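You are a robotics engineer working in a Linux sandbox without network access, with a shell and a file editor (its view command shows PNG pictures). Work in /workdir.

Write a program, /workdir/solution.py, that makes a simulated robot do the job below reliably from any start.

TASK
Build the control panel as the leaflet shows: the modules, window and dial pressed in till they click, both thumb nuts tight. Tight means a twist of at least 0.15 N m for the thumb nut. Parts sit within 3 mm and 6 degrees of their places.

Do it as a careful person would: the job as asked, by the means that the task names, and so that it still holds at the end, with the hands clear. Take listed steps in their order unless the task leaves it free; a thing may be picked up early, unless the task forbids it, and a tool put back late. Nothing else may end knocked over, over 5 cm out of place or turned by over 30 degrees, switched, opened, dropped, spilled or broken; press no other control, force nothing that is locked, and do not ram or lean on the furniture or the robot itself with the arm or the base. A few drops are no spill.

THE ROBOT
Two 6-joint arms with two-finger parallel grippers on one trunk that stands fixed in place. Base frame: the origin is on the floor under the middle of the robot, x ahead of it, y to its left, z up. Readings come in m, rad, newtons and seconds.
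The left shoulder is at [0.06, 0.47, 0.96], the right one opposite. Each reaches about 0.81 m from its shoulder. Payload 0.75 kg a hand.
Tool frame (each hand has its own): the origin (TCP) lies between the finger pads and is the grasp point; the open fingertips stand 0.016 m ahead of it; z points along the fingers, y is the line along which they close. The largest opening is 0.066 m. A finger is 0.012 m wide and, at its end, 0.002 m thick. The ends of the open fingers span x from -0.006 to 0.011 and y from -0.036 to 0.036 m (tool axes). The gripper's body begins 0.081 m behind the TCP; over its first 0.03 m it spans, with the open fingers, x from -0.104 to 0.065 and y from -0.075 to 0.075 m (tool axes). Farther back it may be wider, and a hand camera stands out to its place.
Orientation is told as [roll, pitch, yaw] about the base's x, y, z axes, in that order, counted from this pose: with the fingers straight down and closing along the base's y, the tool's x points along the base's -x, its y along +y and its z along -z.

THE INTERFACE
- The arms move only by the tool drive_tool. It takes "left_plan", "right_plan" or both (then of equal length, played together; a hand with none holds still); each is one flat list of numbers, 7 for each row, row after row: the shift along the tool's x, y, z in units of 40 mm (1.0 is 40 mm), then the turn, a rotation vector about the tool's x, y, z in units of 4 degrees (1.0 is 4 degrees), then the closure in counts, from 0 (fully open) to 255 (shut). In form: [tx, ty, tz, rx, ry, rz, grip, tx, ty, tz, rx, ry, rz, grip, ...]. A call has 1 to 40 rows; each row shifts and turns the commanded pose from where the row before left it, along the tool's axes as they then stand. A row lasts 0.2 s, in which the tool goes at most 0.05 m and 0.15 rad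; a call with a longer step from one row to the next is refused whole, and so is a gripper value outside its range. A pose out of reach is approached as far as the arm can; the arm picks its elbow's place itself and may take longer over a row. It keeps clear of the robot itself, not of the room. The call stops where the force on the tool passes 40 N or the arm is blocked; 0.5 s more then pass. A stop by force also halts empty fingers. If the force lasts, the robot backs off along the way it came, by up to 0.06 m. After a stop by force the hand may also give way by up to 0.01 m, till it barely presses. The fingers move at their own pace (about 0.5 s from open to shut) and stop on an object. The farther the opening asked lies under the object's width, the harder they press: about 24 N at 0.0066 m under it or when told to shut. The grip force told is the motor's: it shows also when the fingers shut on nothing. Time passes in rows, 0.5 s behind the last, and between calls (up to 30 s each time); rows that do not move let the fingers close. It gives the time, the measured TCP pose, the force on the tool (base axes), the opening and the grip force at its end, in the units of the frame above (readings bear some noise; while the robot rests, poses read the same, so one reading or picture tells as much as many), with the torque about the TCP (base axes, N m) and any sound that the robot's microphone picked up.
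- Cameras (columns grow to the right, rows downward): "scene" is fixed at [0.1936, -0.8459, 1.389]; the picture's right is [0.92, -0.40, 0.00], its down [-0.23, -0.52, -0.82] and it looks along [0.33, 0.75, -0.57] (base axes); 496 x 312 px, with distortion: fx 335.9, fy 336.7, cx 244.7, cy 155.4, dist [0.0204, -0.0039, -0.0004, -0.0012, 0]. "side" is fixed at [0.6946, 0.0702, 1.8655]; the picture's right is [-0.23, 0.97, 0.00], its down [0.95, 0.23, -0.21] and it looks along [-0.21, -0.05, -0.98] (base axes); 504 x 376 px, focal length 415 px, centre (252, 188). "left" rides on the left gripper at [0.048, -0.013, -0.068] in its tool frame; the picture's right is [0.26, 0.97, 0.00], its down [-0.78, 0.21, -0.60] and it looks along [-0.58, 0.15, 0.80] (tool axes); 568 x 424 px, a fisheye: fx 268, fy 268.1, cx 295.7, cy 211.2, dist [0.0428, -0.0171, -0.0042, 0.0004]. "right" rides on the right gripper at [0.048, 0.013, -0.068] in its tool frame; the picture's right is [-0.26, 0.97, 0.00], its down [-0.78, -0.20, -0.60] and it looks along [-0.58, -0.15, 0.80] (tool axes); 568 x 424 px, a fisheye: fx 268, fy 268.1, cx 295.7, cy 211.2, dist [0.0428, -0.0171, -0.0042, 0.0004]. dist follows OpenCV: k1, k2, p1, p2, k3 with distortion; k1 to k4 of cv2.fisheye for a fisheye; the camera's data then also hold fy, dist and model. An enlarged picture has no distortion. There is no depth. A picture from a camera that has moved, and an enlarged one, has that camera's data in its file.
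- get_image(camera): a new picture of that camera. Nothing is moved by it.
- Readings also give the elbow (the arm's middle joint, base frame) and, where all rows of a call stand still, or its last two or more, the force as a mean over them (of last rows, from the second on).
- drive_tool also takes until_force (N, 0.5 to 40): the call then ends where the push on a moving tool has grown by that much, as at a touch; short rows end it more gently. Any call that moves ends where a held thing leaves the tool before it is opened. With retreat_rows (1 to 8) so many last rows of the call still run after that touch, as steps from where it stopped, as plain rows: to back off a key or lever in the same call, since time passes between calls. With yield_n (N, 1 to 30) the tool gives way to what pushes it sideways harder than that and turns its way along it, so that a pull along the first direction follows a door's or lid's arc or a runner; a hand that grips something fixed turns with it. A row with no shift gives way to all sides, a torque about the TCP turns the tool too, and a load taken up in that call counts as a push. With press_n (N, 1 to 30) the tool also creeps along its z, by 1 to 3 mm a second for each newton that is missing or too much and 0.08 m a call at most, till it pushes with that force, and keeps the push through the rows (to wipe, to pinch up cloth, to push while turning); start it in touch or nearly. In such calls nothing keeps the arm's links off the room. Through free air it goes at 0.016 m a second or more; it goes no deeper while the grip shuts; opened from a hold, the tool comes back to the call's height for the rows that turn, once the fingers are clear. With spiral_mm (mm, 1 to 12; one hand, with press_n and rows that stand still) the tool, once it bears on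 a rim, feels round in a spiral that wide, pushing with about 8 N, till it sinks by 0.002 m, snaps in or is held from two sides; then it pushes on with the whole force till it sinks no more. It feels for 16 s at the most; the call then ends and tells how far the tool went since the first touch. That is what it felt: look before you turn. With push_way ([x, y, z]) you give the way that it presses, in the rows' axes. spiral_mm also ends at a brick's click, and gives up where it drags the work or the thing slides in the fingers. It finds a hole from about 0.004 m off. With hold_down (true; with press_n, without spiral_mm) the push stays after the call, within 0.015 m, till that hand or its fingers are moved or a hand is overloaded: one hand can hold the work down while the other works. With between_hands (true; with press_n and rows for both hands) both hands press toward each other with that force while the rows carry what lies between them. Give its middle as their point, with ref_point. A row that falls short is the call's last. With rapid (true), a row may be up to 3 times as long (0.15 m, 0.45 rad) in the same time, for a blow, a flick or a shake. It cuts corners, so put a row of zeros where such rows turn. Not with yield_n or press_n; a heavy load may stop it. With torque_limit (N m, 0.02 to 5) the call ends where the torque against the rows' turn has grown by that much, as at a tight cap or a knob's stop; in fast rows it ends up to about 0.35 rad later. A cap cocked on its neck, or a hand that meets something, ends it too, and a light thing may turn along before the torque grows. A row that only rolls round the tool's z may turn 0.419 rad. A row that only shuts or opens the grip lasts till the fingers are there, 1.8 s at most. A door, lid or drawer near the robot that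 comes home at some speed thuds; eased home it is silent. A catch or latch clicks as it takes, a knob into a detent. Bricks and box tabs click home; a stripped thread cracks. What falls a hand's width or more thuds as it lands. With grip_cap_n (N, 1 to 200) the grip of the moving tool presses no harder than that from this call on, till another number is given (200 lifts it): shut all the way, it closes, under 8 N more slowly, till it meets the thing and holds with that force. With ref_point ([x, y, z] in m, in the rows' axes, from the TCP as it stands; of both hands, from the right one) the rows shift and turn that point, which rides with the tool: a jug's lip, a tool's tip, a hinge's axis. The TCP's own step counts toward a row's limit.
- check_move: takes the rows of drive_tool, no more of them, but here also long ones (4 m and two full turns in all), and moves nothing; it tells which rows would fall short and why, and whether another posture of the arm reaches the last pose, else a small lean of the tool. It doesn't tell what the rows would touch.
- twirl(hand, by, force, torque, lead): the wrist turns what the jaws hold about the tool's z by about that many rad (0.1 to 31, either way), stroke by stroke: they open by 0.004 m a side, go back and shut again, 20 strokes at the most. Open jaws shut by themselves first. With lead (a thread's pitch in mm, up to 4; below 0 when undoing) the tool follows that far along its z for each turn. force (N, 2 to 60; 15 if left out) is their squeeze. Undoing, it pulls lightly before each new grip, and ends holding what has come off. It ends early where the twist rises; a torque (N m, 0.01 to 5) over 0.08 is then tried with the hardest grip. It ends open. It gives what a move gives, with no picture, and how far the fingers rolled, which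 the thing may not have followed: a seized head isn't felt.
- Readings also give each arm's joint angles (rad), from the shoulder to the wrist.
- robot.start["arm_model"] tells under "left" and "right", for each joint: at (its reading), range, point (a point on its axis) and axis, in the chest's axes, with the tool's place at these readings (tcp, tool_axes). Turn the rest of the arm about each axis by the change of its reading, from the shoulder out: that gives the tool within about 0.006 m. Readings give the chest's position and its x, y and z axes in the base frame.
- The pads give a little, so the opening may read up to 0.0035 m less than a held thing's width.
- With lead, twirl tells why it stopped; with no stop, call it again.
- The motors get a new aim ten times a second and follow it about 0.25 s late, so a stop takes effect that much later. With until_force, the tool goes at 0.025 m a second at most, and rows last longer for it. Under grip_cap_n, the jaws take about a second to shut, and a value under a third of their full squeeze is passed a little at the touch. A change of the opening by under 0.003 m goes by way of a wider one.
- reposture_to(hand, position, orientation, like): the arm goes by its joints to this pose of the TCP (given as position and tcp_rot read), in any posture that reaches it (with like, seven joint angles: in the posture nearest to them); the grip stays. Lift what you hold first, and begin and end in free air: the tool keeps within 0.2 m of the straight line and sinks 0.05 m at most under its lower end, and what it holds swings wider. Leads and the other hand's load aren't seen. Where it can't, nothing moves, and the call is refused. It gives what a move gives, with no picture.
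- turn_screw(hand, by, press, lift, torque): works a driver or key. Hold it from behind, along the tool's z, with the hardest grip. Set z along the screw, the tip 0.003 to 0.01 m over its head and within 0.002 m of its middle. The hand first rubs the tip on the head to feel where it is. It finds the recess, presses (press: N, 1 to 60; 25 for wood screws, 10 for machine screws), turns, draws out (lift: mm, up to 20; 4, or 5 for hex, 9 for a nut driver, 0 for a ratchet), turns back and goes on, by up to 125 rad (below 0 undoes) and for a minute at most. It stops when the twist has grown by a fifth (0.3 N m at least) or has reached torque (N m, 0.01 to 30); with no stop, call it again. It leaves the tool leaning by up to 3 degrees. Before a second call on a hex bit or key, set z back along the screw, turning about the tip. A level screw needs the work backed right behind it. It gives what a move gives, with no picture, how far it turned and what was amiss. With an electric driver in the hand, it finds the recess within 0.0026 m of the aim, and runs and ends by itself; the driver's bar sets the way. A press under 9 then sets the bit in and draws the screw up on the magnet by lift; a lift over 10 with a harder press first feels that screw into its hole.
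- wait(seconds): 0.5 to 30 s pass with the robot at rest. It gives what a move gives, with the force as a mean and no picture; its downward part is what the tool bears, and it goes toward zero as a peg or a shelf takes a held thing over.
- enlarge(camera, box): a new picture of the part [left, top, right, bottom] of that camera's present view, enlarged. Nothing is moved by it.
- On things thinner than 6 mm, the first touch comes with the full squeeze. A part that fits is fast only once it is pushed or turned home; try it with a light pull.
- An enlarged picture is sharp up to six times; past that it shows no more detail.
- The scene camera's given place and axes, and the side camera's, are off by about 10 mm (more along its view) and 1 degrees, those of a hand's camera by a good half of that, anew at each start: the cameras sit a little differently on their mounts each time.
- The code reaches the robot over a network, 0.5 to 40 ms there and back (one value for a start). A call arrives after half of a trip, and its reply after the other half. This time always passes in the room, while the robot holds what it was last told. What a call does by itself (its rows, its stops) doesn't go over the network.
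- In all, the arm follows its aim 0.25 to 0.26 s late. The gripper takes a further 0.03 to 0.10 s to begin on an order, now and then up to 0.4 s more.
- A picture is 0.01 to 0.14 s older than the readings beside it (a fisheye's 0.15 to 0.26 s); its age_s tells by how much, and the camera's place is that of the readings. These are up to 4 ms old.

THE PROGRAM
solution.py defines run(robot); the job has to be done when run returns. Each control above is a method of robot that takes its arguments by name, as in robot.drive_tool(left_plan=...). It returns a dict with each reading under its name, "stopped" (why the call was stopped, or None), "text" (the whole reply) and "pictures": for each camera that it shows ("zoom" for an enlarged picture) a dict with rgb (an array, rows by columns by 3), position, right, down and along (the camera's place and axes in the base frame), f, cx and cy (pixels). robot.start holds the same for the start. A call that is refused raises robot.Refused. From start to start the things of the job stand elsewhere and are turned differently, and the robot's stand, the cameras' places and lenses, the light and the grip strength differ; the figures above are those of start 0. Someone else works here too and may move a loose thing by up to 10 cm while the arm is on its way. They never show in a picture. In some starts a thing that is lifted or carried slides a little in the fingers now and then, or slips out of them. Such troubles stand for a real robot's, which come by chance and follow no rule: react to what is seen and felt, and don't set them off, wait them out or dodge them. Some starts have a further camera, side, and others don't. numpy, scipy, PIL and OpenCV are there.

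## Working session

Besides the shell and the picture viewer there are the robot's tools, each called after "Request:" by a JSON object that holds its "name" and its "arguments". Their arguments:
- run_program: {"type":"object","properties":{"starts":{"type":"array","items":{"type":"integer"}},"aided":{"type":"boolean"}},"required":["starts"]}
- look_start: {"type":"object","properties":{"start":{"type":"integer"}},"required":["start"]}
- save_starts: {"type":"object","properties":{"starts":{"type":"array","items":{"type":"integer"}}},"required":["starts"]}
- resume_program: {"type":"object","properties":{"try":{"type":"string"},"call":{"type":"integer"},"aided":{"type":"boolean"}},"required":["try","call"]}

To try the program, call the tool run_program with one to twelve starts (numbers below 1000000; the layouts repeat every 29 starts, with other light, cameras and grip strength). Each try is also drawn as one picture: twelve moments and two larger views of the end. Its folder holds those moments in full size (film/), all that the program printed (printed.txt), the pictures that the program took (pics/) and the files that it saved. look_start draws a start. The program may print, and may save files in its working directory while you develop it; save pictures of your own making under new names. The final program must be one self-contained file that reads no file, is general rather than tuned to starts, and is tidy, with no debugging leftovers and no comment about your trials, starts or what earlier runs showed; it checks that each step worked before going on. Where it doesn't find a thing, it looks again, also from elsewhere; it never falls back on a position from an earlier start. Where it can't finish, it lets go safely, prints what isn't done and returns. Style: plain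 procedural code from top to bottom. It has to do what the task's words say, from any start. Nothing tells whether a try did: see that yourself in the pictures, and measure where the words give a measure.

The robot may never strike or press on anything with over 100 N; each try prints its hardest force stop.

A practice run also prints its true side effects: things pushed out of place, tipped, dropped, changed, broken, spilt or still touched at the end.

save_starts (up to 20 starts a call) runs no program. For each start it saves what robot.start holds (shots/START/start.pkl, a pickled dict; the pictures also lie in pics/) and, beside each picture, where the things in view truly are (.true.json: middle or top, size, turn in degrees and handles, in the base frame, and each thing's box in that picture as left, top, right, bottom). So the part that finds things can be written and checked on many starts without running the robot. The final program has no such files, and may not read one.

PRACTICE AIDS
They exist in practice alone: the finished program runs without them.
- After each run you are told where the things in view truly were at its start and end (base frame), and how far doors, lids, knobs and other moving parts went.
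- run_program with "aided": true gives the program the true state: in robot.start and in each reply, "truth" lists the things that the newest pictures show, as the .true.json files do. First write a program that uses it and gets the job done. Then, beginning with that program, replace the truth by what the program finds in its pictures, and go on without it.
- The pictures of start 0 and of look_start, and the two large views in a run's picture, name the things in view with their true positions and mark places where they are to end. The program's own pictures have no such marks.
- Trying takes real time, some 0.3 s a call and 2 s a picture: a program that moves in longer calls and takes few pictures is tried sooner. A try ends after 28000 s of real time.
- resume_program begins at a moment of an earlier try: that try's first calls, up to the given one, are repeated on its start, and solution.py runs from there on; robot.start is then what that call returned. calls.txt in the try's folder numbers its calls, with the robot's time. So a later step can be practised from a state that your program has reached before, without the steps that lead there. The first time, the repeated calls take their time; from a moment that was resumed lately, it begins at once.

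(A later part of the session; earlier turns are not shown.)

View /workdir/tmp/a.png

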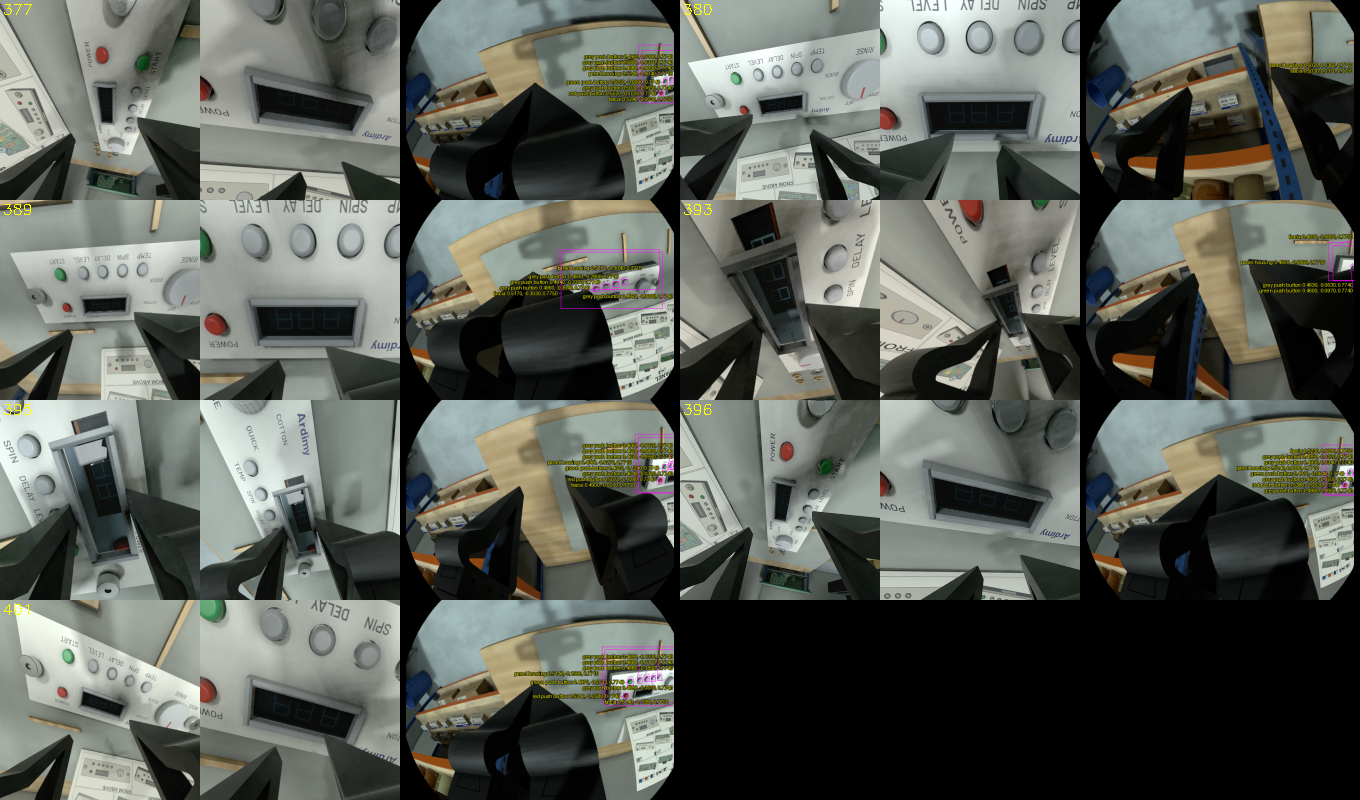

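View /workdir/tmp/m0.png

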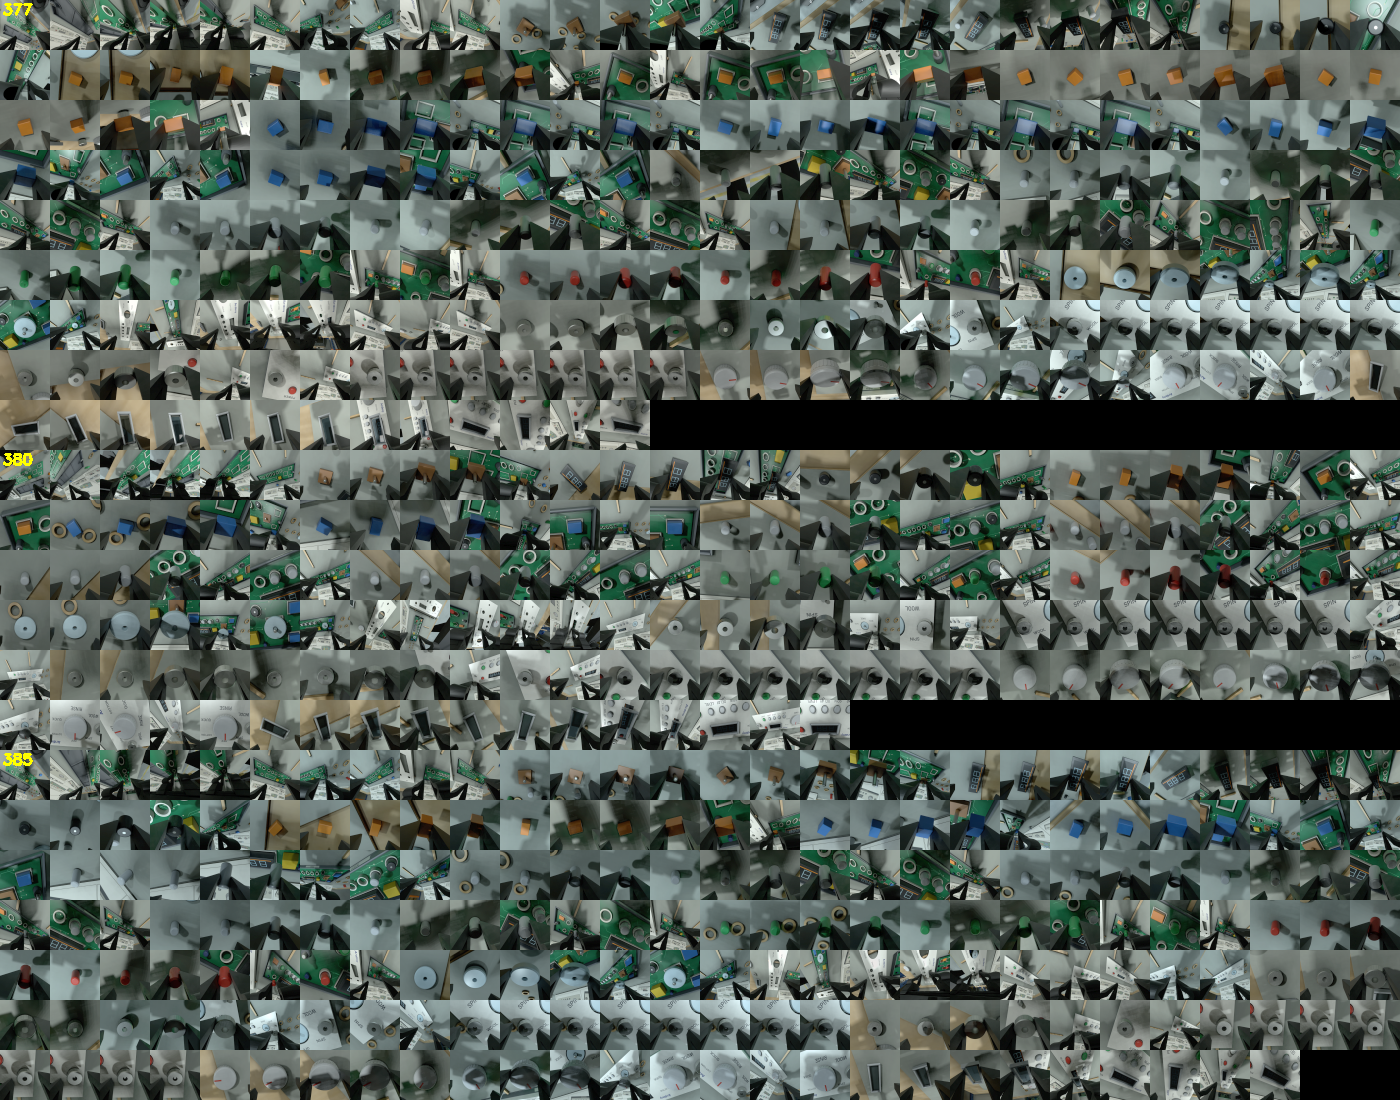

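View /workdir/tmp/m1.png

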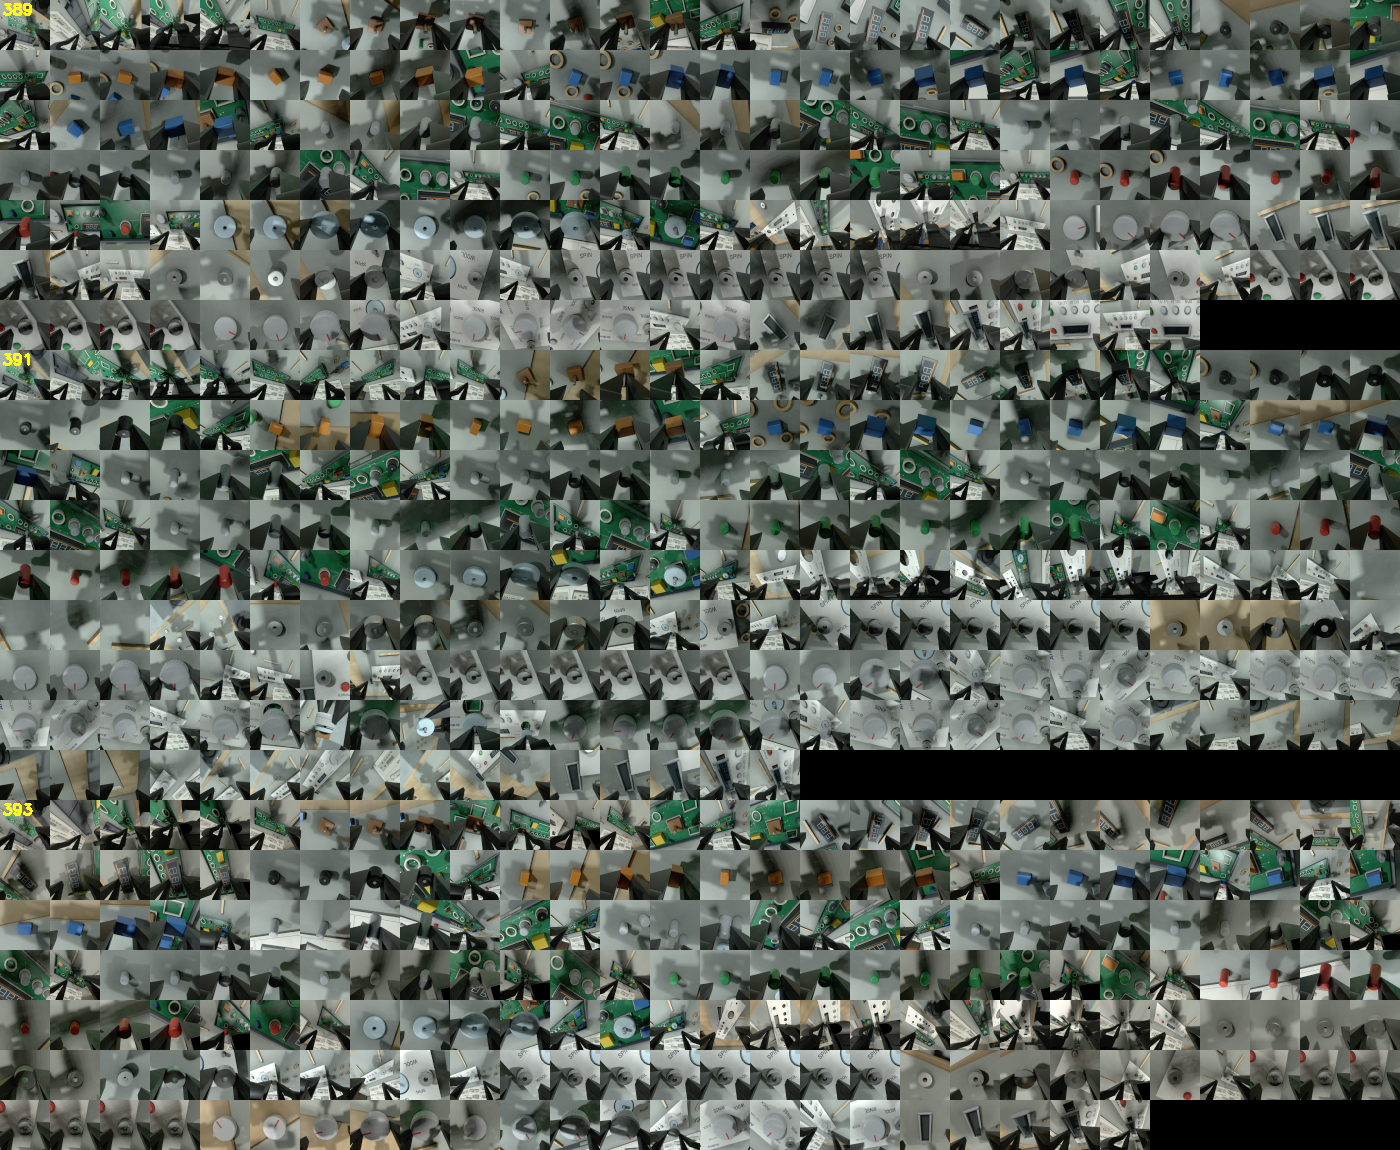

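View /workdir/tmp/m2.png

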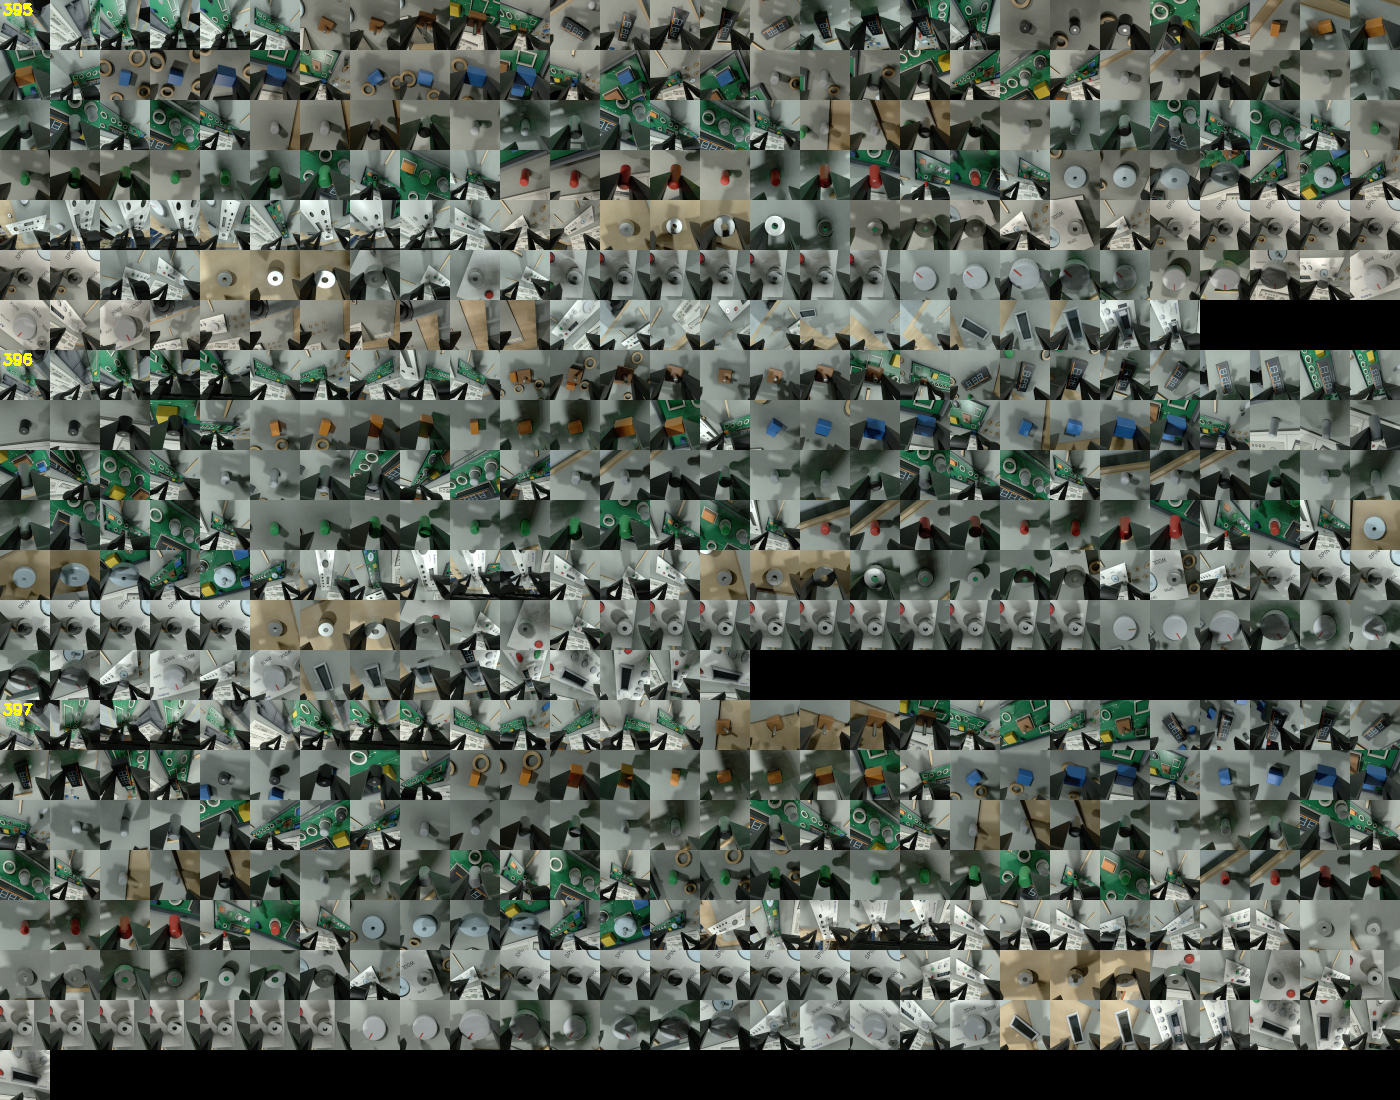

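View /workdir/tmp/m3.png

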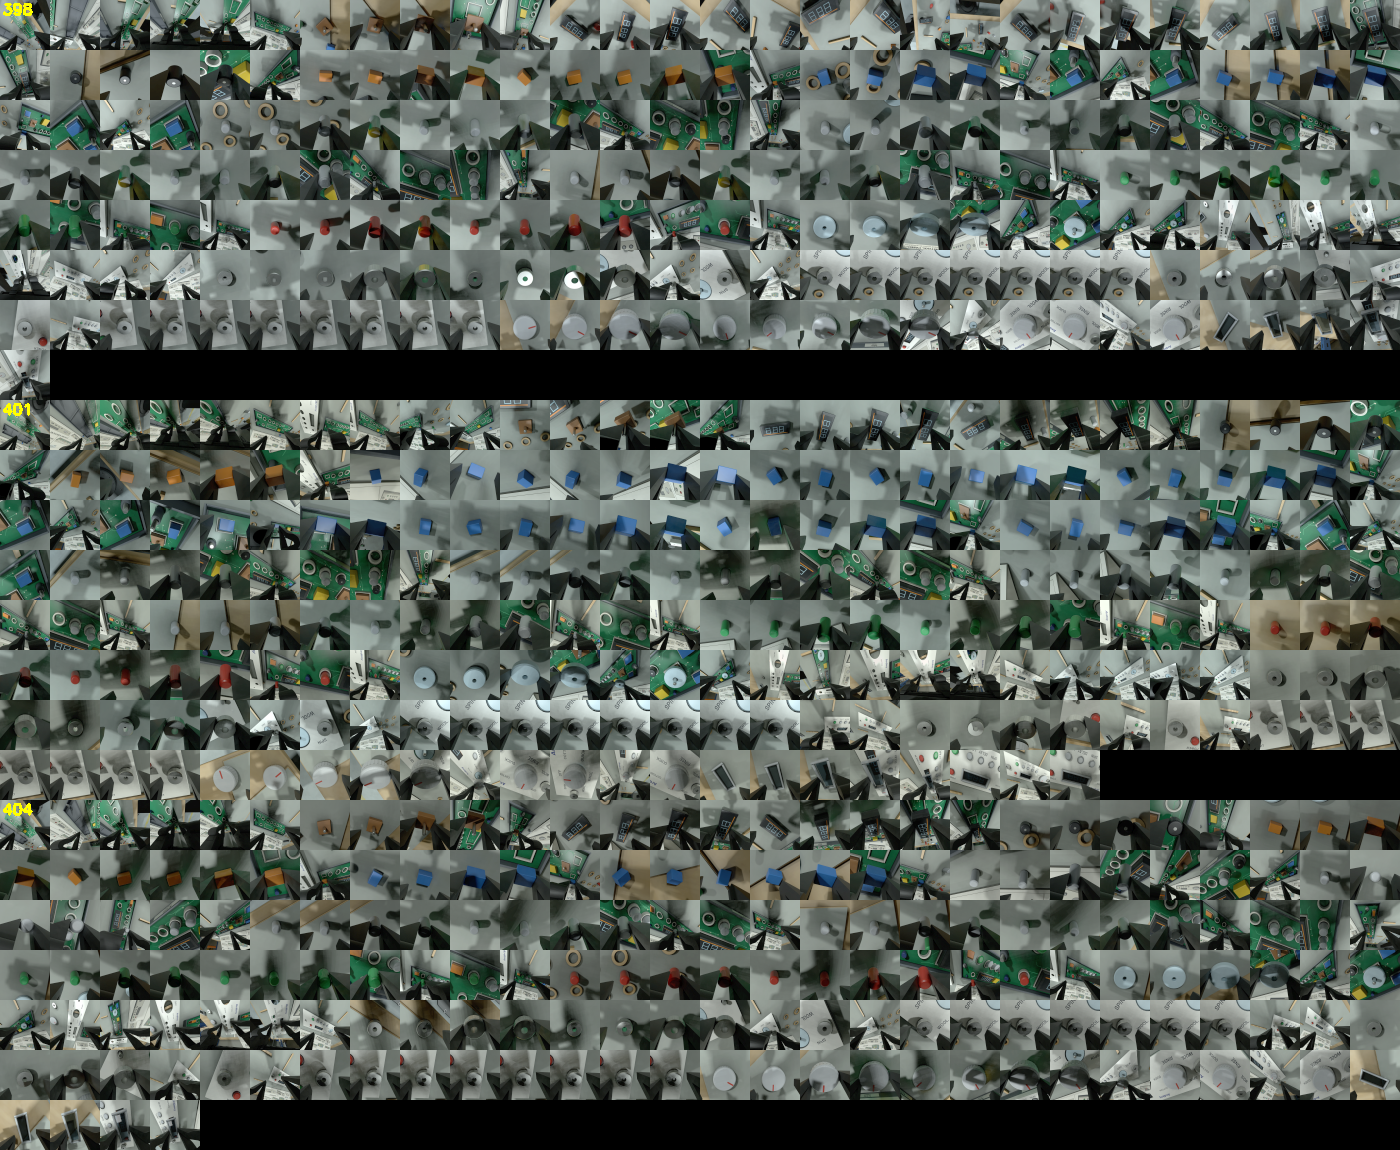

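```bash
cd /workdir && cmp solution.py solution_tidy_054.py && echo "identical to tested version" && python3 -c "import ast;ast.parse(open('solution.py').read());print('parses')" && wc -l solution.py && grep -n "open(\|imwrite\|\.save(\|truth\|pickle\|np\.load" solution.py | head
```

```text
identical to tested version
parses
2599 solution.py
```

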